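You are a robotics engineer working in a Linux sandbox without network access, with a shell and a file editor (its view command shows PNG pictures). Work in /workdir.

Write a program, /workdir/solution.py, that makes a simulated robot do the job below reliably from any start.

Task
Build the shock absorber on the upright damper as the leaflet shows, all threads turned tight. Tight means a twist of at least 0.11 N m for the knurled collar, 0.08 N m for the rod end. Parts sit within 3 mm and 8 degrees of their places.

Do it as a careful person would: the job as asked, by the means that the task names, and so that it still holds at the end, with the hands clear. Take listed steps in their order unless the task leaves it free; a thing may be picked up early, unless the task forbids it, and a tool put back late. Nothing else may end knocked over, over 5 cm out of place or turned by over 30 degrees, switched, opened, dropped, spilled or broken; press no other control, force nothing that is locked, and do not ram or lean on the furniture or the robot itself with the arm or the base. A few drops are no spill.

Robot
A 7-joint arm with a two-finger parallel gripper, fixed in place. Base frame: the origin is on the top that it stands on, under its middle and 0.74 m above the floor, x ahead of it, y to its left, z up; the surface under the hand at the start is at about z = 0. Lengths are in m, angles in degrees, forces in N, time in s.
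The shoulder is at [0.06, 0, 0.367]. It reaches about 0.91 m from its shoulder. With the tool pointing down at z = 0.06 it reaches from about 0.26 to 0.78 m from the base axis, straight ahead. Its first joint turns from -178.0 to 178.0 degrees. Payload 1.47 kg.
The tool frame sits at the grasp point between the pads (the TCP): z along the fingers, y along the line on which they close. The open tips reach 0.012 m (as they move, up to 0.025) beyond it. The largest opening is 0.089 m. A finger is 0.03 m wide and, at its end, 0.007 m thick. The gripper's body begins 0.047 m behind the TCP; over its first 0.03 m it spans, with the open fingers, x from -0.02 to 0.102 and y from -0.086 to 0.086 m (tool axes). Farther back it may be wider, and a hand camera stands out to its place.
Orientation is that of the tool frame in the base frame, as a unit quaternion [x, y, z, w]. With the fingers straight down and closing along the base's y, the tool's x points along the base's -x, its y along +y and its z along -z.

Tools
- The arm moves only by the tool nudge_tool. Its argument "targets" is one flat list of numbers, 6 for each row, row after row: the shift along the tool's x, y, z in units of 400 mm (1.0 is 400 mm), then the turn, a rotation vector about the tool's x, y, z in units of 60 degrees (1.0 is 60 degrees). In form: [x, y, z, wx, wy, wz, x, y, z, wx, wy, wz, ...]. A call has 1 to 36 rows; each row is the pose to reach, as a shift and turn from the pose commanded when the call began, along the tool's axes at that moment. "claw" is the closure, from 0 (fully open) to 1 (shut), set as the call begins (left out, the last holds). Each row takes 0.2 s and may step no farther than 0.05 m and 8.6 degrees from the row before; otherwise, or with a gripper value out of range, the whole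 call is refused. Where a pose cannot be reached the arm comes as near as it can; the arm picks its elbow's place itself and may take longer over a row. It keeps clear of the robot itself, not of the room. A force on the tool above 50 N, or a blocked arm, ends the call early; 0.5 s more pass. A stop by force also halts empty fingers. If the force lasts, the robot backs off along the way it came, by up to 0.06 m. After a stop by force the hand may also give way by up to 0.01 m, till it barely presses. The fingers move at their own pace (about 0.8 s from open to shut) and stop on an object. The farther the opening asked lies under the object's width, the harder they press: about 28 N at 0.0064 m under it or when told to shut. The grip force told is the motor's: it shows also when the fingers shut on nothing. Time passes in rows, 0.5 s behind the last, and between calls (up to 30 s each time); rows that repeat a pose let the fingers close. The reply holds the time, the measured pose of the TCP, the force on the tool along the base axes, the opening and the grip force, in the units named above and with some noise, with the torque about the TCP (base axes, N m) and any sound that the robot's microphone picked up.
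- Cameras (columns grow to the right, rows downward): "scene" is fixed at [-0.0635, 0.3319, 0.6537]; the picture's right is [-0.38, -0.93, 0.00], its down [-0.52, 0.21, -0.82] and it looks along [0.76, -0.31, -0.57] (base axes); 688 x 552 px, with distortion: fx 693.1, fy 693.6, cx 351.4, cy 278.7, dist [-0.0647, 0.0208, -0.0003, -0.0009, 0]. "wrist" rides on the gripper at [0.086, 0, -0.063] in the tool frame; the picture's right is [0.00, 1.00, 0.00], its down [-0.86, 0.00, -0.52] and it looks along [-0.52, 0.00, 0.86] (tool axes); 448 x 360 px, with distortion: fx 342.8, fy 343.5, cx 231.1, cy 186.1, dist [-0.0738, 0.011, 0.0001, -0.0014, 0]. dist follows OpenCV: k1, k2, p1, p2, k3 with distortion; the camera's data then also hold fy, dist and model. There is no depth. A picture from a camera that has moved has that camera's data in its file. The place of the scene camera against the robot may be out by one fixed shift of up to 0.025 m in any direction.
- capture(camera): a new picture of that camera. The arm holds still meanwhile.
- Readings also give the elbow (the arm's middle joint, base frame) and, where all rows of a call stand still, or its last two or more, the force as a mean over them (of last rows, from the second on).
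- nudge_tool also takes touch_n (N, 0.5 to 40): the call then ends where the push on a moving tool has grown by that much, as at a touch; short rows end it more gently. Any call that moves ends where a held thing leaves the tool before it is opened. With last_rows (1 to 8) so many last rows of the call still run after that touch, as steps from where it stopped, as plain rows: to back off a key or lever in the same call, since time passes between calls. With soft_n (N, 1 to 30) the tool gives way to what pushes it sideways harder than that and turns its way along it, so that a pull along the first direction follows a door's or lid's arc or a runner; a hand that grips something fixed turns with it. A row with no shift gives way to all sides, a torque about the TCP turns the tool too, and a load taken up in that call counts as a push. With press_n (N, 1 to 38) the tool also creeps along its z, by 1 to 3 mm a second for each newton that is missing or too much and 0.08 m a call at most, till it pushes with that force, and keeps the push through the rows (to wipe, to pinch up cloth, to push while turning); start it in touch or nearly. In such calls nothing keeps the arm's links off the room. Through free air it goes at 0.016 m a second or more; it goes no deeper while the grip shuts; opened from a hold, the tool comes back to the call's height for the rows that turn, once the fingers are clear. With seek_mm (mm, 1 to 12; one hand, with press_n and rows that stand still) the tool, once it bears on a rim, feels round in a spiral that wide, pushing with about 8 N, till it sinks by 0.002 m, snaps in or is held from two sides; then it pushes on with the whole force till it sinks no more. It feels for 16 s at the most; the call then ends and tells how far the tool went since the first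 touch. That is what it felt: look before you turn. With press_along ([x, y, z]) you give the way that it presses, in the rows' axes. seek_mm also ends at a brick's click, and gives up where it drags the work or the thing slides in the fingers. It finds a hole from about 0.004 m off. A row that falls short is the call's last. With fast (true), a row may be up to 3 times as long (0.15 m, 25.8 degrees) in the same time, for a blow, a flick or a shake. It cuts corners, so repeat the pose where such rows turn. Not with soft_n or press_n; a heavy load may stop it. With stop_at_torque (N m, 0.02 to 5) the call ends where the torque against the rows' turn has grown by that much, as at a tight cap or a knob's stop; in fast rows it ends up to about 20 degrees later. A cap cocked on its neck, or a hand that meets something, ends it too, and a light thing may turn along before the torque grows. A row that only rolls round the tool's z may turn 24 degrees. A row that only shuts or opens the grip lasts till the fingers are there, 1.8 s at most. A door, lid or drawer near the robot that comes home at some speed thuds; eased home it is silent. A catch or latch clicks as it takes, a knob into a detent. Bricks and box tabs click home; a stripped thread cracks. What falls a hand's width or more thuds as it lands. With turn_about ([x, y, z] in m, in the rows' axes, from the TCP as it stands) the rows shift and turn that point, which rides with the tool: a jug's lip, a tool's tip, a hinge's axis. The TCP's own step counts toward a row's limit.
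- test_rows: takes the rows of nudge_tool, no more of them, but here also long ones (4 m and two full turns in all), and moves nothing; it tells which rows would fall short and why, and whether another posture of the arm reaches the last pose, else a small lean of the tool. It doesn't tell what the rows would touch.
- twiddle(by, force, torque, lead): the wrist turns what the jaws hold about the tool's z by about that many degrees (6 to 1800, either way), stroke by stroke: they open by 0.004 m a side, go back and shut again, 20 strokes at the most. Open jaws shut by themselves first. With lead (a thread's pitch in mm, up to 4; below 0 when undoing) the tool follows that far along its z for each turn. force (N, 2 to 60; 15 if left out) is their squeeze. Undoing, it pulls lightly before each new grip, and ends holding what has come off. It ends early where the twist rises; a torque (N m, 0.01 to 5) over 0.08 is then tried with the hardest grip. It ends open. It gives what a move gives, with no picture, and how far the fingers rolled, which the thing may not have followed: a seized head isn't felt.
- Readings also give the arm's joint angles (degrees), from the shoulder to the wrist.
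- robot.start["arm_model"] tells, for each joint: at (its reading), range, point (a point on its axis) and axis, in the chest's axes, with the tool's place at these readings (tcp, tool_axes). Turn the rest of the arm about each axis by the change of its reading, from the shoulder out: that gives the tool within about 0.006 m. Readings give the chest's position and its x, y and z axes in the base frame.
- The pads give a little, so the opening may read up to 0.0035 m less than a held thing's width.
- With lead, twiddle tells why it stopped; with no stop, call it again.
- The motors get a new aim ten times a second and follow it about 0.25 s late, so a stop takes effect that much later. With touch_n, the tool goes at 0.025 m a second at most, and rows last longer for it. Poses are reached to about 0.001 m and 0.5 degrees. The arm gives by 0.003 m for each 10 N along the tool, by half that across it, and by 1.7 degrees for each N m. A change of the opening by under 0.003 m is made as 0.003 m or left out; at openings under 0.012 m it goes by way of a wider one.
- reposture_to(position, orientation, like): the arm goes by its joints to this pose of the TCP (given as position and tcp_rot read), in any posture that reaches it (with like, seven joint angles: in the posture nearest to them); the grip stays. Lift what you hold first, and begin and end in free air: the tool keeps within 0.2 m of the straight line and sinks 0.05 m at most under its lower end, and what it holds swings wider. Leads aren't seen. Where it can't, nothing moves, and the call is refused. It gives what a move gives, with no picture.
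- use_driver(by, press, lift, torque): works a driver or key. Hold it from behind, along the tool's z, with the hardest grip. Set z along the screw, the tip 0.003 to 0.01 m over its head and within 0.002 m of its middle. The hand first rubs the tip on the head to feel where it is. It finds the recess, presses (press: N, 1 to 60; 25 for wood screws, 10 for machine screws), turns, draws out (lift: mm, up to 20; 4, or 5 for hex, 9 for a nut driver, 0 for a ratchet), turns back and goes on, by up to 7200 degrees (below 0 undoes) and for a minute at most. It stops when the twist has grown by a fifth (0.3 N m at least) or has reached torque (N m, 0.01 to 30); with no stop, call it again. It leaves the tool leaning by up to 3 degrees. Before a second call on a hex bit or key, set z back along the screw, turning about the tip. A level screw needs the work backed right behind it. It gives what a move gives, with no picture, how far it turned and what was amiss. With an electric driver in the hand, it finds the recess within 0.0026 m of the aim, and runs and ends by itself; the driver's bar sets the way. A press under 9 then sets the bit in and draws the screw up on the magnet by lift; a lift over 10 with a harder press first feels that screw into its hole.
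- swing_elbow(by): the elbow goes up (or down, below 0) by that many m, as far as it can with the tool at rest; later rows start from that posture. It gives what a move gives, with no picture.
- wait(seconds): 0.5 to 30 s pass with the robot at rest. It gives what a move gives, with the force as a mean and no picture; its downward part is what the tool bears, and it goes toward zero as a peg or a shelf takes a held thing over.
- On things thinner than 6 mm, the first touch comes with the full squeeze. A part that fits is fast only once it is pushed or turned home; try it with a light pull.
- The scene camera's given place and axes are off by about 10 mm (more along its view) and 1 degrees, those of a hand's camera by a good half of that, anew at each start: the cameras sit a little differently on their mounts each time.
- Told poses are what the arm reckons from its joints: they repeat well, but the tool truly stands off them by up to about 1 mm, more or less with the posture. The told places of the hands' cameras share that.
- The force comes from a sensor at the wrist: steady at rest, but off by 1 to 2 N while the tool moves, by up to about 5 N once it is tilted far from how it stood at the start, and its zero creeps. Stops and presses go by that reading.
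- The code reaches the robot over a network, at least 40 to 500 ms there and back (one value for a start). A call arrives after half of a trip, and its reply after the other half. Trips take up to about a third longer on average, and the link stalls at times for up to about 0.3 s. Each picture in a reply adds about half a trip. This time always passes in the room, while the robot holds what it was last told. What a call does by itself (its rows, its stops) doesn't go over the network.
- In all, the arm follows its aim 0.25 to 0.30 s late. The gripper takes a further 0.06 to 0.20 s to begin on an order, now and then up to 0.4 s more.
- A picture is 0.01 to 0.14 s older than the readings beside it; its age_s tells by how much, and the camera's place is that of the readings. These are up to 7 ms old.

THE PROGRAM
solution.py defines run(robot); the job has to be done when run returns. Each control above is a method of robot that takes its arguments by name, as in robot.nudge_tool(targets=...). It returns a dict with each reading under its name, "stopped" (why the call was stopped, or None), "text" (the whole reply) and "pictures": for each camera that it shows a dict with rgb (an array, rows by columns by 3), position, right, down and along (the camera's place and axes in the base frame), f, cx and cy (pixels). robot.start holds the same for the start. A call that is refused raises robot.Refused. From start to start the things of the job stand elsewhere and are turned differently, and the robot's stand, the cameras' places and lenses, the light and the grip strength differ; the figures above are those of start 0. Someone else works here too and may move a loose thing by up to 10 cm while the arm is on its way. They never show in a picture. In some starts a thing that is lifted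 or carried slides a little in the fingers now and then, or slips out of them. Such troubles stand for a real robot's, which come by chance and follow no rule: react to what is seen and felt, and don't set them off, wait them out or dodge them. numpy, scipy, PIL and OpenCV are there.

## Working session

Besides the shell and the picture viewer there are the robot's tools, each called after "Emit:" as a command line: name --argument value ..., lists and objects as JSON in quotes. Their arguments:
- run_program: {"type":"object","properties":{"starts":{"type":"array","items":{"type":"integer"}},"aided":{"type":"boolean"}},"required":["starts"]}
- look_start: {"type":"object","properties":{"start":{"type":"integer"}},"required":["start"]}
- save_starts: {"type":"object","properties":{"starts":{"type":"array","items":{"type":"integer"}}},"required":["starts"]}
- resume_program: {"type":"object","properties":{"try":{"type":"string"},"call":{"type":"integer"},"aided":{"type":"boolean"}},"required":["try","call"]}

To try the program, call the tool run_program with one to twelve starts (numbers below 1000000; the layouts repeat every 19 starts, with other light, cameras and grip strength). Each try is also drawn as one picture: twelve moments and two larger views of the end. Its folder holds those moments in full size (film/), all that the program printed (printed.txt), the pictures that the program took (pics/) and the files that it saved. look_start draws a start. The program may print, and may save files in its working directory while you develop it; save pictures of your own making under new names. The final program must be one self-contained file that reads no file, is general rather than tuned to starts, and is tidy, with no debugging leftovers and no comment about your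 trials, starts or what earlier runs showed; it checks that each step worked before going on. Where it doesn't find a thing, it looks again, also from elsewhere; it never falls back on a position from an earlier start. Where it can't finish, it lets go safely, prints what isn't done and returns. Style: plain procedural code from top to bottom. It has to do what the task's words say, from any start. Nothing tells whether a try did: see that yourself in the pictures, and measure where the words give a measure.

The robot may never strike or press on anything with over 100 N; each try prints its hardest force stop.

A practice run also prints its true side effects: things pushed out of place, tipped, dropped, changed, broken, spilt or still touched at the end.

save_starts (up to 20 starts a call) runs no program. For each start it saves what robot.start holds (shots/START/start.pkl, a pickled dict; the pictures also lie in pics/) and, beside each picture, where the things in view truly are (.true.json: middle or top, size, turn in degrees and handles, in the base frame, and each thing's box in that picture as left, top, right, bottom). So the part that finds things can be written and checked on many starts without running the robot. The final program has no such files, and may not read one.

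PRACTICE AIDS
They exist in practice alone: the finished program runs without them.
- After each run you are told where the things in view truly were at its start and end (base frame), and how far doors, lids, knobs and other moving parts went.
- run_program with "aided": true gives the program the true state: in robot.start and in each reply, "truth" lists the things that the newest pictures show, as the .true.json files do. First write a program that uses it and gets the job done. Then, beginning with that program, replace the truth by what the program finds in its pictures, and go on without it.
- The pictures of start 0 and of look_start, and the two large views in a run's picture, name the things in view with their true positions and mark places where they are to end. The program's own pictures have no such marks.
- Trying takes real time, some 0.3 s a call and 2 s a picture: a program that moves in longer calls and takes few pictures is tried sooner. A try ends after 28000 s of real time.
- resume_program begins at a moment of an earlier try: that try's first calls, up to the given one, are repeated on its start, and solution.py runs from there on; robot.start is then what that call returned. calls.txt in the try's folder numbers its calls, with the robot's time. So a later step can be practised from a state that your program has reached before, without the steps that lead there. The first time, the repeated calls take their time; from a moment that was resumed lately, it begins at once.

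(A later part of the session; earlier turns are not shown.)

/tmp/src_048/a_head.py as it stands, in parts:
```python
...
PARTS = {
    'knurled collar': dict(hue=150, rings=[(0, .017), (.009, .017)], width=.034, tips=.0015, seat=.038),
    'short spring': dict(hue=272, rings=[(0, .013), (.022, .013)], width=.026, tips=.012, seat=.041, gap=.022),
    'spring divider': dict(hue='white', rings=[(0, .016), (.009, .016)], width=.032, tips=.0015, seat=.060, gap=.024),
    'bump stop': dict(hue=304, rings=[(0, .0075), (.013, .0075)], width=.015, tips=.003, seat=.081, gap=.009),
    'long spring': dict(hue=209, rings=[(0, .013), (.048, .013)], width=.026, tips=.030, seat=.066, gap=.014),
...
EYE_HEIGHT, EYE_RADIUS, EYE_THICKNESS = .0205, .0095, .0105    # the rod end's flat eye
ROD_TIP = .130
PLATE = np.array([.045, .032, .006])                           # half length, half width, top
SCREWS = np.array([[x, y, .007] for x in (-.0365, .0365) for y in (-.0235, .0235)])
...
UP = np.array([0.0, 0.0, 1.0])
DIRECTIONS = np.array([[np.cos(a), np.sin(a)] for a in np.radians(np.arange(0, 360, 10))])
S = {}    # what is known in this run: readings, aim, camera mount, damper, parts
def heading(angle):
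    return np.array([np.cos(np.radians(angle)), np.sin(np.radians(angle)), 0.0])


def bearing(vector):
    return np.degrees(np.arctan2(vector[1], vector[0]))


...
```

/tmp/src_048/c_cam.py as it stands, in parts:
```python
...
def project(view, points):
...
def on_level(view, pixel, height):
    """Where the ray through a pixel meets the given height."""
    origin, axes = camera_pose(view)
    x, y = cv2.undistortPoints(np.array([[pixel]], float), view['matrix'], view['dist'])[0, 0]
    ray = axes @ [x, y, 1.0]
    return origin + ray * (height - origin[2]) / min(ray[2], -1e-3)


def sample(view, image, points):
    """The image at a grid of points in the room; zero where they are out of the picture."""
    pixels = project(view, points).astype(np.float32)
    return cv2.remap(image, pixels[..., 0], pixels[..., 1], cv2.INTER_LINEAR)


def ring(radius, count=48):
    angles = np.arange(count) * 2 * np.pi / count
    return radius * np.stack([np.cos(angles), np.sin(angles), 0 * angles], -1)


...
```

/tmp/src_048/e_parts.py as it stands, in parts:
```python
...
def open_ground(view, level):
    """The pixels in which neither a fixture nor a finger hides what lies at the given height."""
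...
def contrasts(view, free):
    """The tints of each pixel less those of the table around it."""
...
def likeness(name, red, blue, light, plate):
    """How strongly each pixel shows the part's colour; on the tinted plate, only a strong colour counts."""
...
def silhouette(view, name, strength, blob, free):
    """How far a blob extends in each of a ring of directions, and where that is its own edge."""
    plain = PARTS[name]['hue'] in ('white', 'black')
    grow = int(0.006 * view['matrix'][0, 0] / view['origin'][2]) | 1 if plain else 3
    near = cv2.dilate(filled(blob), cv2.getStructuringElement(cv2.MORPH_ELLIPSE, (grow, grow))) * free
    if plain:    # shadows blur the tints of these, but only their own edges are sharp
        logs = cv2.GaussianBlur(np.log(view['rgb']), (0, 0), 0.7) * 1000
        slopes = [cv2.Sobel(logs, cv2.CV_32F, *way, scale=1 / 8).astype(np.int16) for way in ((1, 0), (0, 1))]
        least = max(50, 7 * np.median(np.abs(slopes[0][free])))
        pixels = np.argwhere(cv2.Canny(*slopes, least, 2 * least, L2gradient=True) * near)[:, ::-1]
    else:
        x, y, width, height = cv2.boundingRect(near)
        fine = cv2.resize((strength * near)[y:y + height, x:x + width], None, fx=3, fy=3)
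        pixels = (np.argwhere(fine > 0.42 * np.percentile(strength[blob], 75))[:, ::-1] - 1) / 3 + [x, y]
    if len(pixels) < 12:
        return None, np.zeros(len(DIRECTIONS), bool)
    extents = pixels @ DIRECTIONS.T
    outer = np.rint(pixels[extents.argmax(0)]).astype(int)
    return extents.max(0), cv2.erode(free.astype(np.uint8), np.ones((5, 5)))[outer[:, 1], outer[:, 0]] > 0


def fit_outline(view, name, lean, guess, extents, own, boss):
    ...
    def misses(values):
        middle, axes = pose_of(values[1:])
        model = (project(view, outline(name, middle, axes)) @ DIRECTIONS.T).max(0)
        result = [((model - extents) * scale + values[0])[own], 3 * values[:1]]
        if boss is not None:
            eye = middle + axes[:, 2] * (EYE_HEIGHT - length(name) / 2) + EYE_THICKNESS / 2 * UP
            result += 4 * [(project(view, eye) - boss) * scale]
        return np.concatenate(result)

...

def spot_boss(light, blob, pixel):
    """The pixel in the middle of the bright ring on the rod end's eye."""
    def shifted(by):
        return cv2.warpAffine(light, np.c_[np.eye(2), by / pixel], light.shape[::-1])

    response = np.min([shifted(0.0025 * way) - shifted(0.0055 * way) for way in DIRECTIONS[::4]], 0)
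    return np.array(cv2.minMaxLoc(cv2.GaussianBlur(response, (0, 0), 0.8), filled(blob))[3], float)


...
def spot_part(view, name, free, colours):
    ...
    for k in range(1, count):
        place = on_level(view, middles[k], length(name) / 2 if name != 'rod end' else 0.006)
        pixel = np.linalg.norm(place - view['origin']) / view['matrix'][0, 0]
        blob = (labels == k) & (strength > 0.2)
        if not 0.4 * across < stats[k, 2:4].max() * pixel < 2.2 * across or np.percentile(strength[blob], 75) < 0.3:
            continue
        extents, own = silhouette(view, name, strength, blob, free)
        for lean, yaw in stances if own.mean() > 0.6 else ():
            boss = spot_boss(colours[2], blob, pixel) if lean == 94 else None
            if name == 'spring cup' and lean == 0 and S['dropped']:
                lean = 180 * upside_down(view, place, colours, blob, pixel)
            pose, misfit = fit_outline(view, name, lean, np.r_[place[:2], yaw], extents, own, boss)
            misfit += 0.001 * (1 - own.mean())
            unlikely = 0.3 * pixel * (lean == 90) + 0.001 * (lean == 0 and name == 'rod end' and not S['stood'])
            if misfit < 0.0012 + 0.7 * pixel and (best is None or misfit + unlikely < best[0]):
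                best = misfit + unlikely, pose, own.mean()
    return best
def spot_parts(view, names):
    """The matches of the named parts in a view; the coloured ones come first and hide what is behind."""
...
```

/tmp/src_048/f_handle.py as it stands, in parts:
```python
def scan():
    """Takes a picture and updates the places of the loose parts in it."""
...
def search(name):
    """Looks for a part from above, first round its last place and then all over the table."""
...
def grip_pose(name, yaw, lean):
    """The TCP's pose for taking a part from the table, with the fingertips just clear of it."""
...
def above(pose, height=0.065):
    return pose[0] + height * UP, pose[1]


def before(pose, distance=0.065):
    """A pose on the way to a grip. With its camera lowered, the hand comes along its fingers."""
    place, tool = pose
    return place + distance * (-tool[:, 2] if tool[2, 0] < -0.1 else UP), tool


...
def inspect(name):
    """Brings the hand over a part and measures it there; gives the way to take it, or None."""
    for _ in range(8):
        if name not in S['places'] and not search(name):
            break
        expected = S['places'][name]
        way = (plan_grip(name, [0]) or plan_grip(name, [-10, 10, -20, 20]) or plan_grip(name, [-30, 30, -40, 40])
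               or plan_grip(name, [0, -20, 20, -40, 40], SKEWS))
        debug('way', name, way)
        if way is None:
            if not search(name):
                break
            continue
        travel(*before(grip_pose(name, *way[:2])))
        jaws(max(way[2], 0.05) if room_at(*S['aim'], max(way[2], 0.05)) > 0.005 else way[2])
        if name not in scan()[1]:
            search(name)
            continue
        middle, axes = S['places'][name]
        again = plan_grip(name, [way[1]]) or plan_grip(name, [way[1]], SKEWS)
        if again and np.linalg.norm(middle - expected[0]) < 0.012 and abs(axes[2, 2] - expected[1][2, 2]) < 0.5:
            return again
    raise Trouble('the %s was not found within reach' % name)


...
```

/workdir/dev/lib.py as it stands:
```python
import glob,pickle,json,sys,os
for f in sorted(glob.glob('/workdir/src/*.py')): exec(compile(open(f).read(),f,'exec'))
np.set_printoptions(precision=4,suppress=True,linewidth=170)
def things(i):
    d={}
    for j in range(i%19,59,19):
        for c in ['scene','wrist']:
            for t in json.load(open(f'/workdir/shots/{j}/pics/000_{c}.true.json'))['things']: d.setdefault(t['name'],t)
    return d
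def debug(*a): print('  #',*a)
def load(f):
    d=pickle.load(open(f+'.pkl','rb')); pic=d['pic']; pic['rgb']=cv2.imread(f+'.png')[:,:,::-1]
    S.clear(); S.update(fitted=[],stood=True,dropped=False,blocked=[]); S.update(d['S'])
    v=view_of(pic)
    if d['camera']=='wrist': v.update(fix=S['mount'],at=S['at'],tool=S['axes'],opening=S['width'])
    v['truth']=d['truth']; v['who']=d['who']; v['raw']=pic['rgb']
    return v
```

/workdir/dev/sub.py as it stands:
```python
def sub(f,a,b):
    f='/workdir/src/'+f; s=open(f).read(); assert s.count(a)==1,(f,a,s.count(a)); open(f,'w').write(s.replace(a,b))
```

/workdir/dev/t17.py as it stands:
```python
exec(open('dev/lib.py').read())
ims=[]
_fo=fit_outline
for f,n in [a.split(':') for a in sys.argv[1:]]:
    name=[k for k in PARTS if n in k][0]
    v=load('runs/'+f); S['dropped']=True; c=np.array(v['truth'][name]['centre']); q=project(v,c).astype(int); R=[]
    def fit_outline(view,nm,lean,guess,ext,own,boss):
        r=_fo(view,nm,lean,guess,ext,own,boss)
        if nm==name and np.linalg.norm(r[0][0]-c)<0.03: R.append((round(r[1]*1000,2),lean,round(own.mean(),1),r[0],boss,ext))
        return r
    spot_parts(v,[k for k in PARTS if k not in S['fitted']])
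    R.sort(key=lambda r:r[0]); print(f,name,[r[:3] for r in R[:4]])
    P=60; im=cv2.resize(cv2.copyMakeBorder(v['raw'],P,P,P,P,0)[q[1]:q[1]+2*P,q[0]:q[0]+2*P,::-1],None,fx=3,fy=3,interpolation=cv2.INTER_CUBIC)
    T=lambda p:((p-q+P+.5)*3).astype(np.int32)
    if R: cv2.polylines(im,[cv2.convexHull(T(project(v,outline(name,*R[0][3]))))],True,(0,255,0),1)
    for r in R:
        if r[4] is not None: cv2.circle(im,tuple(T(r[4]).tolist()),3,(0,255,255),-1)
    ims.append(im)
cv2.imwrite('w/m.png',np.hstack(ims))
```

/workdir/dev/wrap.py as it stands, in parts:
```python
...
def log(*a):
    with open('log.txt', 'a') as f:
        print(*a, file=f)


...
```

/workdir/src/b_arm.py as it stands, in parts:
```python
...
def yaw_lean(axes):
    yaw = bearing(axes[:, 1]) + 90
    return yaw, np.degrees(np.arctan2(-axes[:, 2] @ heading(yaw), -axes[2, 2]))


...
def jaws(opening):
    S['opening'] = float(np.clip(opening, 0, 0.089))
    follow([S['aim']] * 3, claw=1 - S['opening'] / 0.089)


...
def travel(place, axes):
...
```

View /tmp/m.png

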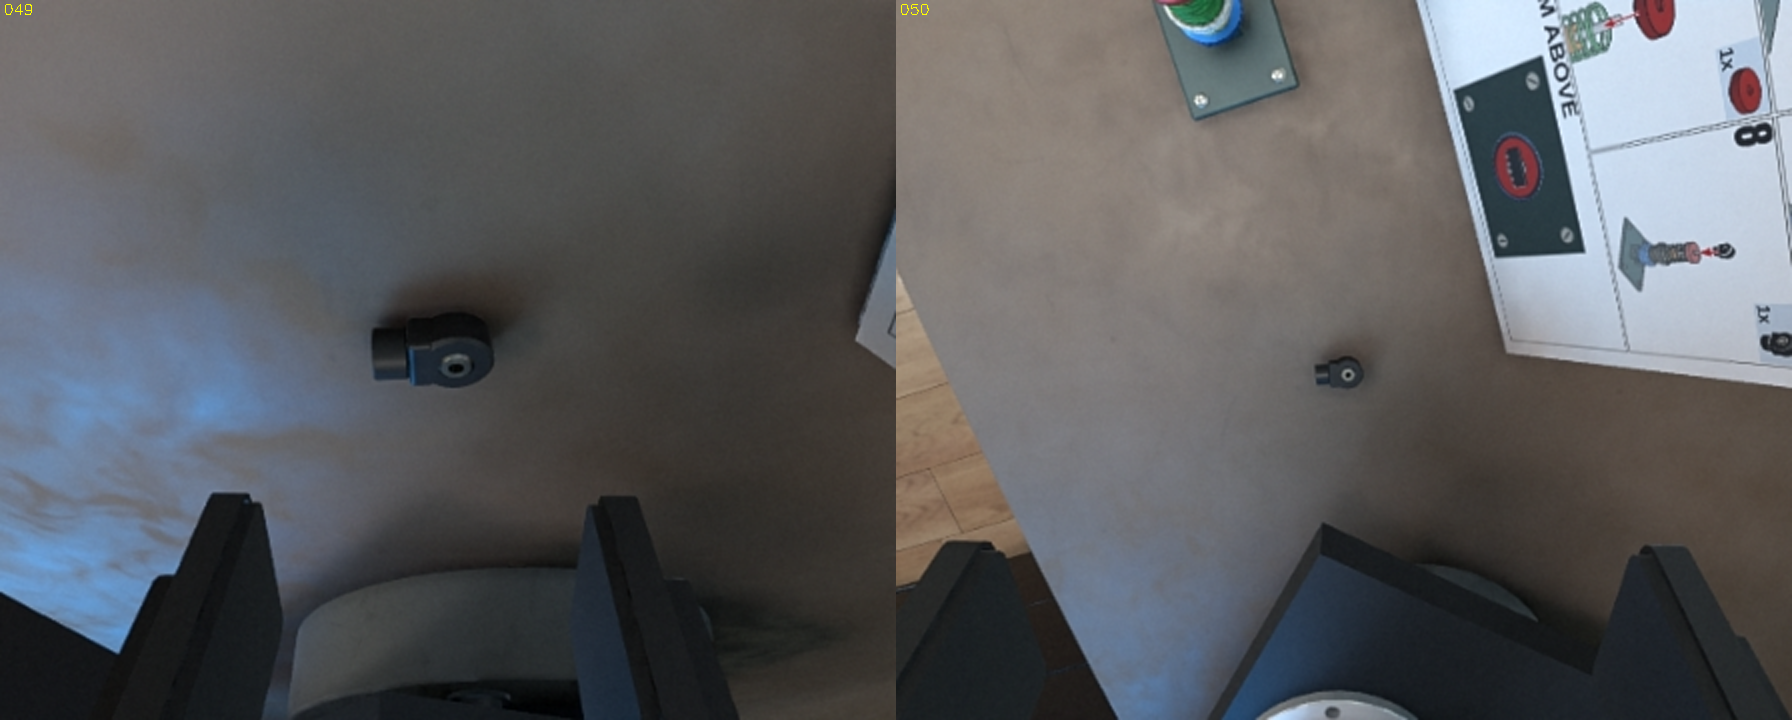

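```bash
cd /workdir && cat > dev/t22.py <<'EOF'
exec(open('dev/lib.py').read())
ims=[]
for f in sys.argv[1:]:
    v=load('runs/'+f); name='rod end'
    free=open_ground(v,0.002); colours=contrasts(v,free)+[~free]
    st=likeness(name,*colours).astype(np.float32)*free
    joined = cv2.morphologyEx((st > 0.2).astype(np.uint8), cv2.MORPH_CLOSE, np.ones((7, 7)))
    count, labels, stats, middles = cv2.connectedComponentsWithStats(joined)
    for k in range(1,count):
        place = on_level(v, middles[k], 0.006)
        pixel = np.linalg.norm(place - v['origin']) / v['matrix'][0, 0]
        blob = (labels == k) & (st > 0.2)
        if stats[k,4]>100: print(k,stats[k],stats[k,2:4].max()*pixel,np.percentile(st[blob],75),place)
    ims.append(np.hstack([np.clip(st*300,0,255).astype(np.uint8),joined*255,np.clip(colours[2]*-200+100,0,255).astype(np.uint8)]))
cv2.imwrite('/tmp/m.png',np.vstack(ims))
EOF
python dev/t22.py 048_start34/049 048_start34/047; python dev/t17.py 048_start34/049:rod
```

```text
1 [ 185  146   73   48 2631] 0.03682348876165064 0.73170567 [ 0.164  -0.2007  0.006 ]
3 [247 273  36   8 119] 0.02992332278469393 0.28648245 [ 0.0626 -0.1122  0.006 ]
4 [  0 297  15  15 127] 0.01772227496991552 0.83033127 [0.2373 0.0791 0.006 ]
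1 [ 185  146   75   47 2660] 0.03771176718330426 0.73391354 [ 0.164 -0.201  0.006]
2 [232 269  52  11 274] 0.04266929224336801 0.33096793 [ 0.0679 -0.1127  0.006 ]
4 [  0 297  15  15 135] 0.017699385098611412 0.83960265 [0.2361 0.0792 0.006 ]
048_start34/049 rod end [(np.float64(2.15), 94, np.float64(1.0)), (np.float64(2.15), 94, np.float64(1.0)), (np.float64(3.44), 94, np.float64(1.0)), (np.float64(3.44), 94, np.float64(1.0))]
```

View /tmp/m.png

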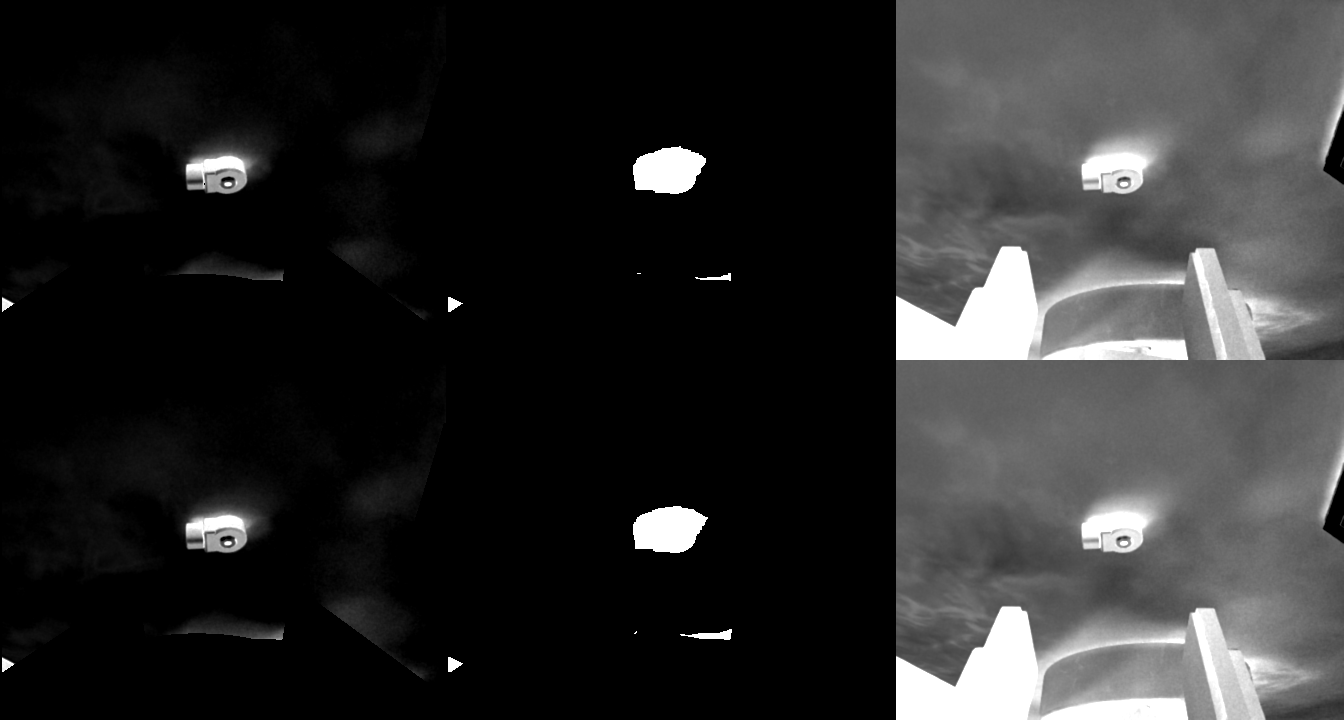

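View /workdir/w/m.png

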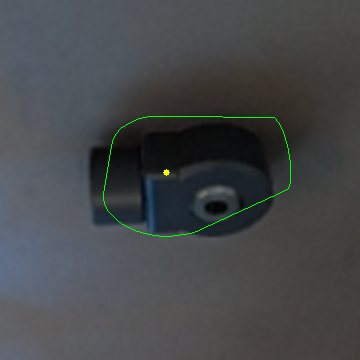

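```bash
cd /workdir && cat dev/t15.py; cat dev/sub.py; ls runs | wc -l; nproc
```

```text
# offline: stance + error of cup / bump stop in all hover and survey pictures
exec(open('dev/lib.py').read())
from multiprocessing import Pool
def job(f):
    p=pickle.load(open(f,'rb')); s=p['S']
    if p['camera']!='wrist' or 'leaflet' not in s or not ('scan' in p['who']): return []
    v=load(f[:-4]); loose=[n for n in PARTS if n not in S['fitted'] and n!=S['held']]
    S.setdefault('dropped',set())
    if f.startswith(('runs/036','runs/039')): S['dropped']=set(PARTS)
    if not {'bump stop','spring cup'}&set(loose): return []
    out=[]; found=spot_parts(v,loose)
    for n in ('bump stop','spring cup'):
        t=v['truth'].get(n)
        if n in loose and t:
            c=np.array(t['centre']); near=np.linalg.norm(c-v['origin'])<0.22 and np.linalg.norm((c-v['at'])[:2])<0.015
            m=found.get(n)
            out.append((f[5:-4],n,near,t['tilt'],None if m is None else round(np.degrees(np.arccos(np.clip(m[1][1][2,2],-1,1)))),None if m is None else v['tool'].T@(m[1][0]-c)*1000,None if m is None else m[2]))
    return out
fs=sorted(f for g in sys.argv[1:] for f in glob.glob('runs/'+g+'/*.pkl'))
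R=sum(Pool(8).map(job,fs),[])
from collections import Counter
for n in ('bump stop','spring cup'):
  for near in (True,False):
    r=[x for x in R if x[1]==n and x[2]==near]
    print(n,'hover' if near else 'other',Counter((int(round(x[3]/90)*90),x[4]) for x in r))
    e=np.array([x[5] for x in r if x[4] is not None and abs(x[3]-x[4])<20 and x[6]>.85]); print('   err',e.mean(0)[:2],e.std(0)[:2])
    if near: print([x[0] for x in r if x[4] is None or abs(x[3]-x[4])>20])
def sub(f,a,b):
    f='/workdir/src/'+f; s=open(f).read(); assert s.count(a)==1,(f,a,s.count(a)); open(f,'w').write(s.replace(a,b))
137
2
```

```bash
cd /workdir && cat > dev/t23.py <<'EOF'
# offline: lying rod end, old vs new boss finder
exec(open('dev/lib.py').read())
from multiprocessing import Pool
import pickle
def job(f):
    p=pickle.load(open(f,'rb')); s=p['S']
    if p['camera']!='wrist' or 'leaflet' not in s or not ('scan' in p['who']) or not p['truth']: return []
    t=p['truth'].get('rod end')
    if not t or 'rod end' in s.get('fitted',[]) or s['held']=='rod end' or t['tilt']<60: return []
    v=load(f[:-4]); c=np.array(t['centre']); q=project(v,c)
    if not (20<q[0]<428 and 20<q[1]<260): return []
    d=np.linalg.norm(c-v['origin'])
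    hover=d<0.24 and np.linalg.norm((c-v['at'])[:2])<0.05
    if not hover and hash(f)%4: return []
    loose=[n for n in PARTS if n not in S['fitted'] and n!=S['held']]
    m=spot_parts(v,loose).get('rod end')
    yaw=None if m is None else bearing(m[1][1][:,2])
    return [(f[5:-4],hover,None if m is None else (round(m[0]*1000,2),round(m[1][1][2,2],1),np.round((m[1][0]-c)*1000,1),round(yaw),round(t.get('turn',t.get('yaw',0))),m[2]))]
fs=sorted(f for g in sys.argv[2:] for f in glob.glob('runs/'+g+'/*.pkl'))
R=sum(Pool(2).map(job,fs,chunksize=20),[])
pickle.dump(R,open(sys.argv[1],'wb'))
for h in (True,False):
    r=[x for x in R if x[1]==h]; ok=[x for x in r if x[2] and np.linalg.norm(x[2][2][:2])<4 and abs(x[2][1])<.5]
    print('hover' if h else 'other',len(r),'ok',len(ok),'none',sum(x[2] is None for x in r),'misfit',np.percentile([x[2][0] for x in ok],[50,90,100]),'err',np.percentile([np.linalg.norm(x[2][2][:2]) for x in ok],[50,90,100]))
    print('  bad',[(x[0],x[2]) for x in r if x not in ok and (h or x[2])][:12] if False else [(x[0],x[2] and x[2][:3]) for x in r if not any(x is y for y in ok) and (h or x[2])][:12])
EOF
export PYTHONHASHSEED=0; time python dev/t23.py /tmp/old.pkl '038*' '046*' '047*' '048*' '03[0-5]*'
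```

```text
hover 111 ok 101 none 9 misfit [0.24 0.68 1.52] err [1.     1.7692 2.5962]
  bad [('030_start15/034', None), ('038_start34/037', (np.float64(1.37), np.float64(-0.1), array([ 1. , -3.9,  0.3]))), ('048_start34/037', None), ('048_start34/039', None), ('048_start34/041', None), ('048_start34/043', None), ('048_start34/045', None), ('048_start34/047', None), ('048_start34/049', None), ('048_start34/051', None)]
other 18 ok 14 none 3 misfit [0.295 0.367 0.68 ] err [1.4382 3.126  3.6139]
  bad [('030_start6/024', (np.float64(2.57), np.float64(1.0), array([1.8, 4.4, 9. ])))]
real	0m39.418s
user	1m9.267s
sys	0m3.927s
```

```bash
cd /workdir && python - <<'EOF'
exec(open('dev/sub.py').read())
sub('e_parts.py','''def spot_boss(light, blob, pixel):
    """The pixel in the middle of the bright ring on the rod end's eye."""
    def shifted(by):
        return cv2.warpAffine(light, np.c_[np.eye(2), by / pixel], light.shape[::-1])

    response = np.min([shifted(0.0025 * way) - shifted(0.0055 * way) for way in DIRECTIONS[::4]], 0)
''','''def spot_boss(view, place, light, blob):
    """The pixel in the middle of the bright ring on the lying rod end's eye."""
    def shifted(by):
        pixels = project(view, place) - project(view, place + by)
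        return cv2.warpAffine(light, np.c_[np.eye(2), pixels], light.shape[::-1])

    response = np.min([shifted(0.0027 * way) - shifted(0.0058 * way) for way in ring(1, 9)], 0)
''')
sub('e_parts.py','spot_boss(colours[2], blob, pixel)','spot_boss(view, place, colours[2], blob)')
EOF
export PYTHONHASHSEED=0; time python dev/t23.py /tmp/new.pkl '038*' '046*' '047*' '048*' '03[0-5]*'
```

```text
hover 111 ok 98 none 13 misfit [0.24  0.602 1.37 ] err [1.0025 1.7323 2.5632]
  bad [('030_start15/034', None), ('030_start15/036', None), ('035_start12/034', None), ('038_start34/037', None), ('047_start50/036', None), ('048_start34/037', None), ('048_start34/039', None), ('048_start34/041', None), ('048_start34/043', None), ('048_start34/045', None), ('048_start34/047', None), ('048_start34/049', None)]
other 18 ok 14 none 3 misfit [0.295 0.367 0.71 ] err [1.4329 3.126  3.4482]
  bad [('030_start6/024', (np.float64(1.7), np.float64(-0.1), array([2.2, 3.4, 0.3])))]
real	0m31.717s
user	0m59.720s
sys	0m1.890s
```

```bash
cd /workdir && cat > dev/t24.py <<'EOF'
exec(open('dev/lib.py').read())
ims=[]
for f in sys.argv[1:]:
    v=load('runs/'+f); c=np.array(v['truth']['rod end']['centre']); 
    # rectified at the eye's top
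    x,y=np.meshgrid(np.arange(-.022,.022,.0002),np.arange(-.022,.022,.0002))
    a=bearing(v['tool'][:,1]); g=c*[1,1,0]+0.0115*UP+x[...,None]*heading(a)+y[...,None]*heading(a-90)
    im=sample(v,v['rgb'],g); im=np.clip((np.log(np.maximum(im,1))-np.log(10))*85,0,255).astype(np.uint8)
    ims.append(im[:,:,::-1])
while len(ims)%6: ims.append(0*ims[0])
cv2.imwrite('/tmp/m.png',np.vstack([np.hstack(ims[i:i+6]) for i in range(0,len(ims),6)]))
EOF
python - <<'EOF'
import pickle
R=pickle.load(open('/tmp/old.pkl','rb'))
print(' '.join(x[0] for x in sorted([x for x in R if x[1] and x[2]],key=lambda x:-x[2][0])[:12]))
EOF
python dev/t24.py 030_start15/034 030_start15/036 035_start12/034 038_start34/037 047_start50/036 048_start34/037 $(python -c "
import pickle
R=pickle.load(open('/tmp/old.pkl','rb'))
print(' '.join(x[0] for x in sorted([x for x in R if x[1] and x[2]],key=lambda x:-x[2][0])[:60:5]))")
```

```text
030_start15/036 035_start12/034 038_start34/037 048_start1003/039 047_start50/036 047_start53/039 038_start21/039 048_start1002/035 030_start14/036 035_start17/037 047_start49/033 047_start52/039
```

View /tmp/m.png

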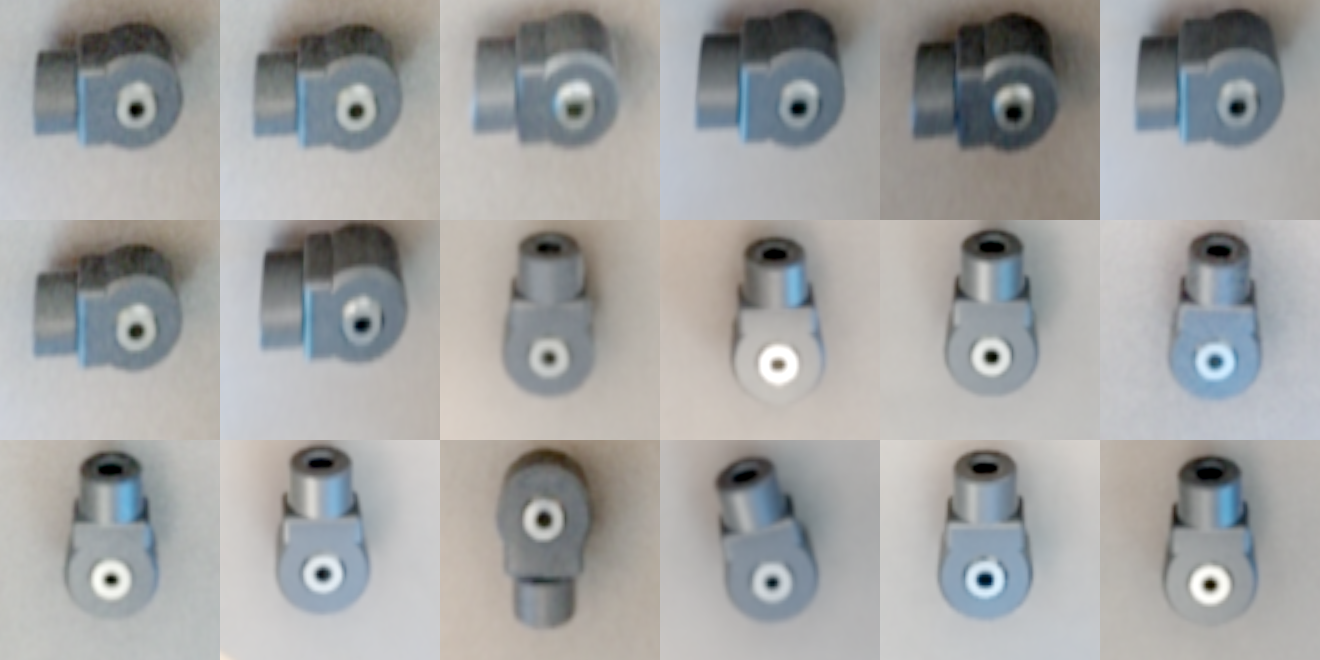

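```bash
cd /workdir && python - <<'EOF'
exec(open('dev/sub.py').read())
sub('e_parts.py','''    response = np.min([shifted(0.0027 * way) - shifted(0.0058 * way) for way in ring(1, 9)], 0)
''','''    bright, around = (np.array([shifted(by) for by in ring(size, 12)]) for size in (0.0027, 0.006))
    response = np.minimum(np.median(bright - around, 0), bright.min(0) - light)
''')
sub('e_parts.py','''+ EYE_THICKNESS / 2 * UP''','''+ BOSS_HEIGHT * UP''')
sub('a_head.py','''ROD_TIP = .130
''','''BOSS_HEIGHT = .00675
ROD_TIP = .130
''')
EOF
export PYTHONHASHSEED=0; for h in .00525 .0065 .0075; do sed -i "s/^BOSS_HEIGHT = .*/BOSS_HEIGHT = $h/" src/a_head.py; echo $h; python dev/t23.py /tmp/new.pkl '038*' '046*' '047*' '048*' '03[0-5]*'; done
```

```text
.00525
hover 111 ok 101 none 10 misfit [0.24 0.65 1.37] err [1.005  1.7464 2.4698]
  bad [('030_start15/034', None), ('030_start15/036', None), ('048_start34/037', None), ('048_start34/039', None), ('048_start34/041', None), ('048_start34/043', None), ('048_start34/045', None), ('048_start34/047', None), ('048_start34/049', None), ('048_start34/051', None)]
other 18 ok 14 none 3 misfit [0.295 0.643 1.53 ] err [1.4382 3.1128 3.1765]
  bad [('030_start6/024', (np.float64(1.85), np.float64(-0.1), array([2.6, 4.4, 0.3])))]
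.0065
hover 111 ok 102 none 9 misfit [0.27  0.648 1.49 ] err [1.005  1.7108 2.4698]
  bad [('030_start15/034', None), ('048_start34/037', None), ('048_start34/039', None), ('048_start34/041', None), ('048_start34/043', None), ('048_start34/045', None), ('048_start34/047', None), ('048_start34/049', None), ('048_start34/051', None)]
other 18 ok 14 none 3 misfit [0.325 0.607 1.66 ] err [1.4066 3.024  3.1575]
  bad [('030_start6/024', (np.float64(1.86), np.float64(-0.1), array([2.6, 4.4, 0.3])))]
.0075
hover 111 ok 103 none 8 misfit [0.39  0.704 1.51 ] err [1.044  1.7736 2.7857]
  bad [('030_start15/034', None), ('048_start34/039', None), ('048_start34/041', None), ('048_start34/043', None), ('048_start34/045', None), ('048_start34/047', None), ('048_start34/049', None), ('048_start34/051', None)]
other 18 ok 14 none 3 misfit [0.39  0.652 1.77 ] err [1.4168 2.9604 3.1575]
  bad [('030_start6/024', (np.float64(1.9), np.float64(-0.1), array([2.6, 4.3, 0.3])))]
```

```bash
cd /workdir && sed -i "s/^BOSS_HEIGHT = .*/BOSS_HEIGHT = .006/" src/a_head.py; python dev/t17.py 048_start34/049:rod 030_start15/034:rod 030_start15/036:rod 047_start50/036:rod 048_start1003/039:rod; python - <<'EOF'
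exec(open('/workdir/dev/lib.py').read())
for f in ['048_start34/049','030_start15/034','047_start50/036']:
    v=load('runs/'+f); print(v['truth']['rod end'], yaw_lean(v['tool']), v['fix'])
EOF
```

```text
048_start34/049 rod end [(np.float64(2.02), 94, np.float64(1.0)), (np.float64(2.03), 94, np.float64(1.0)), (np.float64(3.0), 94, np.float64(1.0)), (np.float64(3.0), 94, np.float64(1.0))]
030_start15/034 rod end [(np.float64(2.22), 94, np.float64(1.0)), (np.float64(2.22), 94, np.float64(1.0)), (np.float64(2.95), 94, np.float64(1.0)), (np.float64(2.95), 94, np.float64(1.0))]
030_start15/036 rod end [(np.float64(1.52), 94, np.float64(1.0)), (np.float64(1.52), 94, np.float64(1.0)), (np.float64(3.11), 94, np.float64(1.0)), (np.float64(3.11), 94, np.float64(1.0))]
047_start50/036 rod end [(np.float64(0.89), 94, np.float64(1.0)), (np.float64(0.89), 94, np.float64(1.0)), (np.float64(3.33), 94, np.float64(1.0)), (np.float64(3.33), 94, np.float64(1.0))]
048_start1003/039 rod end [(np.float64(1.32), 94, np.float64(1.0)), (np.float64(1.33), 94, np.float64(1.0)), (np.float64(2.9), 94, np.float64(1.0)), (np.float64(2.9), 94, np.float64(1.0))]
{'name': 'rod end', 'centre': [0.163, -0.196, 0.006], 'size': [0.019, 0.013, 0.03], 'yaw': -58.0, 'tilt': 94, 'foot_top_z': [-0.001, 0.014]} (np.float64(-58.16927216072847), np.float64(19.740653891542618)) [ 0.0035 -0.002   0.0018 -0.0072  0.0199 -0.0084]
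{'name': 'rod end', 'centre': [0.163, -0.196, 0.006], 'size': [0.019, 0.013, 0.03], 'yaw': -58.0, 'tilt': 94, 'foot_top_z': [-0.001, 0.014]} (np.float64(-57.38403101281594), np.float64(20.042880098813608)) [ 0.0032  0.0012 -0.0023 -0.0049  0.0171 -0.0061]
{'name': 'rod end', 'centre': [-0.005, -0.212, 0.006], 'size': [0.019, 0.013, 0.03], 'yaw': -82.0, 'tilt': 94, 'foot_top_z': [-0.001, 0.014]} (np.float64(-81.79663191288222), np.float64(20.02696392532269)) [ 0.0026 -0.0043  0.0039 -0.0058  0.0058 -0.0068]
```

View /workdir/w/m.png

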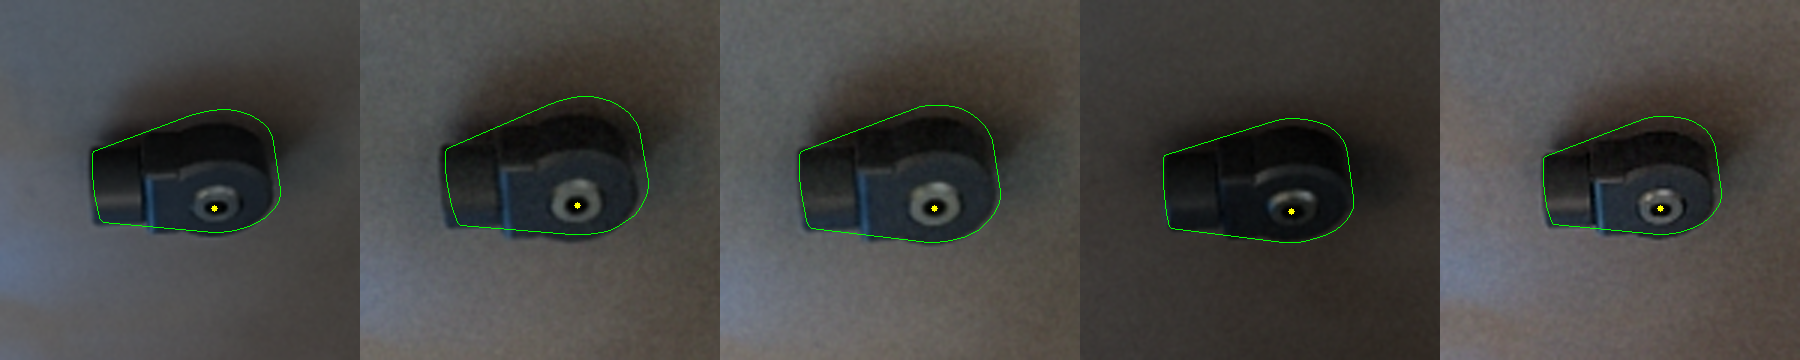

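```bash
cd /workdir && cp src/e_parts.py /tmp/e_parts_before.py && python - <<'EOF'
exec(open('dev/sub.py').read())
sub('e_parts.py','''        logs = cv2.GaussianBlur(np.log(view['rgb']), (0, 0), 0.7) * 1000
''','''        logs = np.log(view['rgb']) * 1000
        logs = cv2.GaussianBlur(logs, (0, 0), 0.7) - SOFT * cv2.GaussianBlur(logs, (0, 0), WIDE)
''')
EOF
export PYTHONHASHSEED=0; for h in "0.5 3" "0.8 3" "0.8 5"; do set -- $h; echo "SOFT,WIDE=$1,$2" > src/zz_tmp.py; echo $h; python dev/t23.py /tmp/new.pkl '038*' '046*' '047*' '048*' '03[0-5]*'; done
```

```text
0.5 3
hover 111 ok 111 none 0 misfit [0.24 0.52 1.52] err [1.     1.6763 2.1095]
  bad []
other 18 ok 15 none 2 misfit [0.3   0.578 1.58 ] err [1.3416 3.0816 3.1575]
  bad [('030_start6/024', (np.float64(1.92), np.float64(-0.1), array([2.6, 4.2, 0.3])))]
0.8 3
hover 111 ok 111 none 0 misfit [0.24 0.45 1.3 ] err [1.005  1.6492 2.1095]
  bad []
other 18 ok 15 none 2 misfit [0.31  0.574 1.56 ] err [1.4318 3.0282 3.0594]
  bad [('030_start6/024', (np.float64(1.87), np.float64(1.0), array([3.3, 2.4, 9. ])))]
0.8 5
hover 111 ok 111 none 0 misfit [0.24 0.48 1.49] err [1.     1.6763 2.1095]
  bad []
other 18 ok 15 none 2 misfit [0.3   0.574 1.58 ] err [1.4318 3.0282 3.1575]
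  bad [('030_start6/024', (np.float64(1.92), np.float64(-0.1), array([2.6, 4.2, 0.3])))]
```

```bash
cd /workdir && cat > dev/t25.py <<'EOF'
# offline regression of the plain parts (divider, rod end) in all scan/survey pictures
exec(open('dev/lib.py').read())
from multiprocessing import Pool
def job(f):
    p=pickle.load(open(f,'rb')); s=p['S']
    if p['camera']!='wrist' or not ('scan' in p['who'] or 'survey' in p['who']) or not p['truth']: return []
    v=load(f[:-4]); loose=[n for n in PARTS if n not in S['fitted'] and n!=S['held']]
    if 'survey' in p['who']:
        g=sorted(glob.glob(os.path.dirname(f)+'/*.pkl'))[-1]; l=pickle.load(open(g,'rb'))['S'].get('leaflet')
        if l is None: return []
        S['leaflet']=l
    want=[]
    for n in ('spring divider','rod end'):
        t=p['truth'].get(n)
        if n in loose and t:
            c=np.array(t['centre']); q=project(v,c); d=np.linalg.norm(c-v['origin'])
            hover=d<0.24 and np.linalg.norm((c-v['at'])[:2])<0.05
            if 20<q[0]<428 and 20<q[1]<260 and (hover or 'survey' in p['who']): want.append((n,hover,c,t['tilt']))
    if not want: return []
    found=spot_parts(v,loose); out=[]
    for n,hover,c,tilt in want:
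        m=found.get(n); out.append((f[5:-4],n,bool(hover),tilt>45,m and (round(m[0]*1000,2),abs(m[1][1][2,2])<.5,round(np.linalg.norm((m[1][0]-c)[:2])*1000,1))))
    return out
fs=sorted(f for g in sys.argv[1:] for f in glob.glob('runs/'+g+'/*.pkl'))
R=sum(Pool(2).map(job,fs,chunksize=20),[])
for key in sorted({x[1:4] for x in R}):
    r=[x for x in R if x[1:4]==key]; ok=[x for x in r if x[4] and x[4][1]==x[3] and x[4][2]<5]
    if ok: print(key,len(r),'ok',len(ok),'none',sum(x[4] is None for x in r),'misfit',np.percentile([x[4][0] for x in ok],[50,90,100]),'err',np.percentile([x[4][2] for x in ok],[50,90,100]), [(x[0],x[4]) for x in r if x not in ok and key[1]][:5], max(ok,key=lambda x:x[4][0])[0])
EOF
for h in "0 3" "0.8 3"; do set -- $h; echo "SOFT,WIDE=$1,$2" > src/zz_tmp.py; echo $h; python dev/t25.py '038*' '046*' '047*' '048*' '03[05]*'; done
```

```text
0 3
('rod end', False, True) 81 ok 59 none 7 misfit [0.54  1.798 2.01 ] err [1.8  3.64 4.8 ] [] 047_start50/013
('rod end', True, False) 90 ok 90 none 0 misfit [0.28 0.38 1.22] err [1.2  2.01 2.8 ] [] 038_start31/039
('rod end', True, True) 111 ok 102 none 9 misfit [0.23  0.639 1.52 ] err [1.  1.7 2.5] [('030_start15/034', None), ('048_start34/037', None), ('048_start34/039', None), ('048_start34/041', None), ('048_start34/043', None)] 030_start15/036
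('spring divider', False, False) 81 ok 72 none 0 misfit [0.51 0.65 0.79] err [2.4 4.2 4.9] [] 048_start1005/012
('spring divider', True, False) 62 ok 61 none 1 misfit [0.22 0.28 0.74] err [1.  1.7 2.4] [('030_start6/025', None)] 046_start42/022
0.8 3
('rod end', False, True) 81 ok 59 none 5 misfit [0.5   1.822 2.06 ] err [1.8  3.64 4.8 ] [] 047_start50/013
('rod end', True, False) 90 ok 90 none 0 misfit [0.26 0.32 0.75] err [1.15 1.91 2.7 ] [] 047_start54/039
('rod end', True, True) 111 ok 111 none 0 misfit [0.24 0.45 1.3 ] err [1.  1.7 2.1] [] 030_start15/036
('spring divider', False, False) 81 ok 72 none 0 misfit [0.5   0.648 0.77 ] err [2.4  4.19 4.9 ] [] 038_start36/012
('spring divider', True, False) 62 ok 60 none 0 misfit [0.455 0.661 0.91 ] err [1.   1.91 2.9 ] [('030_start6/025', (np.float64(2.03), np.False_, np.float64(753.2))), ('046_start42/022', (np.float64(0.81), np.True_, np.float64(8.2)))] 048_start1005/021
```

```bash
cd /workdir && python - <<'EOF'
exec(open('dev/sub.py').read())
sub('e_parts.py','''SOFT * cv2.GaussianBlur(logs, (0, 0), WIDE)''','''0.8 * (name == 'rod end') * cv2.GaussianBlur(logs, (0, 0), 3)''')
sub('e_parts.py','''response = np.minimum(np.median(bright - around, 0), bright.min(0) - light)''','''response = RESP(bright, around, light)''')
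EOF
for h in "np.min(b-a,0)+np.maximum(b.min(0)-l,0)" "np.median(b-a,0)+np.maximum(b.min(0)-l,0)" "np.percentile(b-a,25,axis=0)+0.5*(b.min(0)-l)"; do echo "RESP=lambda b,a,l: $h" > src/zz_tmp.py; echo $h; python dev/t25.py '038*' '046*' '047*' '048*' '03[05]*' | grep "rod end', .*True)"; done
```

```text
np.min(b-a,0)+np.maximum(b.min(0)-l,0)
('rod end', False, True) 81 ok 70 none 0 misfit [0.425 0.69  1.85 ] err [1.75 3.5  4.8 ] [] 047_start54/013
('rod end', True, True) 111 ok 111 none 0 misfit [0.24 0.45 1.3 ] err [1.  1.7 2.1] [] 030_start15/036
np.median(b-a,0)+np.maximum(b.min(0)-l,0)
('rod end', False, True) 81 ok 70 none 0 misfit [0.425 0.69  1.85 ] err [1.75 3.5  4.8 ] [] 047_start54/013
('rod end', True, True) 111 ok 111 none 0 misfit [0.24 0.45 1.3 ] err [1.  1.7 2.1] [] 030_start15/036
np.percentile(b-a,25,axis=0)+0.5*(b.min(0)-l)
('rod end', False, True) 81 ok 70 none 0 misfit [0.435 0.69  1.85 ] err [1.75 3.5  4.8 ] [] 047_start54/013
('rod end', True, True) 111 ok 111 none 0 misfit [0.24 0.45 1.3 ] err [1.  1.7 2.1] [] 030_start15/036
```

```bash
cd /workdir && rm src/zz_tmp.py && python - <<'EOF'
exec(open('dev/sub.py').read())
sub('e_parts.py','''response = RESP(bright, around, light)''','''response = np.min(bright - around, 0) + np.maximum(bright.min(0) - light, 0)''')
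sub('a_head.py','''BOSS_HEIGHT = .006
''','''BOSS_HEIGHT = .006                                             # of the ring on the eye, over its middle
''')
sub('f_handle.py','''    for _ in range(8):
        if name not in S['places'] and not search(name):''','''    misses = 0
    for _ in range(8):
        if name not in S['places'] and not search(name):''')
sub('f_handle.py','''        travel(*before(grip_pose(name, *way[:2])))
        jaws(max''','''        travel(*above(before(grip_pose(name, *way[:2])), 0.05 * (misses % 3)))
        jaws(max''')
sub('f_handle.py','''        if name not in scan()[1]:
            search(name)
''','''        if name not in scan()[1]:
            misses += 1
            search(name)
''')
EOF
cat dev/t19.py; cat dev/t21.py; grep -n "bump" runs/048_start1005/log.txt | cut -c1-200 | head; grep -n "way" runs/048_start1005/log.txt | cut -c1-200
```

```text
# where did the leaflet move?
import pickle,glob,sys,numpy as np
for d in sorted(x for g in sys.argv[1:] for x in glob.glob('runs/'+g)):
    last=None
    for f in sorted(glob.glob(d+'/[0-9]*.pkl')):
        p=pickle.load(open(f,'rb')); t=p['truth'].get('leaflet')
        if t:
            c=np.array(t['centre'])
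            if last and (np.linalg.norm(c-last[0])>0.0015 or abs((t['yaw']-last[1]+180)%360-180)>1): print(d[5:],'c%d..c%d'%(last[2],p['call']),np.round((c-last[0])*1000),t['yaw']-last[1],p['who'][:50])
            last=c,t['yaw'],p['call']
# elbow/forearm clearance from wall line and leaflet, per run
exec(open('dev/lib.py').read())
import re
for d in sorted(x for g in sys.argv[1:] for x in glob.glob('runs/'+g)):
    fs=sorted(glob.glob(d+'/[0-9]*.pkl'))
    if len(fs)<16: continue
    S.clear(); S.update(pickle.load(open(fs[16],'rb'))['S']); foot,yaw=S['leaflet']
    L=[l for l in open(d+'/log.txt') if ' j [' in l]; J=np.array([re.search(r' j \[(.*?)\]',l)[1].split() for l in L],float)
    W=[];F=[];A=[]
    for j in J:
        tcp,ax,P,D=forward(j); arm=np.linspace(P[3],P[5],8)
        al,fr,h=((arm-foot)@turn(UP,yaw)).T; sl=np.radians(55)
        W.append(fr.min()); F.append(np.linalg.norm(np.maximum([np.abs(al)-.21,h-.265,fr*np.sin(sl)+h*np.cos(sl)],0),axis=0).min())
        A.append(abs((P[3]-S['shoulder'])@heading(azimuth(P[5])+90)))
    w,f,a=np.argmin(W),np.argmin(F),np.argmax(A); nm=lambda k:L[k].split()[0]+' '+L[k].split()[4].replace('<fit','').replace('<fetch','')[-16:]
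    if W[w]<-.11 or F[f]<.11 or A[a]>.2: print(d[5:],'front %.2f'%W[w],nm(w),'| leaflet %.2f'%F[f],nm(f),'| aside %.2f'%A[a],nm(a))
52:  # survey {'short spring': ([430.0, 414.2, 11.0], np.float64(1.0), np.float64(0.3), np.float64(1.0)), 'bump stop': ([601.6, 316.5, 6.5], np.float64(1.0), np.float64(0.3), np.float64(1.0)), 'long s
208:  # way bump stop (np.float64(50.30808029595514), 0, 0.031)
213:  # scan {'bump stop': ([598.7, 317.4, 6.5], np.float64(1.0), np.float64(0.1), np.float64(1.0))}
224:  # slide bump stop -0.2
229:  # depth bump stop 0.081 [0.7 0.7] True
53:  # way knurled collar (np.float64(46.85042364401947), 0, 0.05)
148:  # way short spring (np.float64(48.2328696746052), 0, 0.041999999999999996)
174:  # way spring divider (np.float64(136.41654227995446), 0, np.float64(0.025000000000000064))
179:  # way spring divider (np.float64(9.224112236696776), 0, 0.048)
208:  # way bump stop (np.float64(50.30808029595514), 0, 0.031)
237:  # way long spring (np.float64(55.466913680399074), 0, 0.041999999999999996)
260:  # way spring cup (np.float64(47.82233322891197), 0, 0.046)
283:  # way rod end (np.float64(40.19206148031619), 0, np.float64(0.03500000000000006))
300:  # way rod end (np.float64(149.65024323310286), 0, np.float64(0.03499999999999996))
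316:  # way rod end (np.float64(149.83740114611183), 0, 0.026500000000000003)
```

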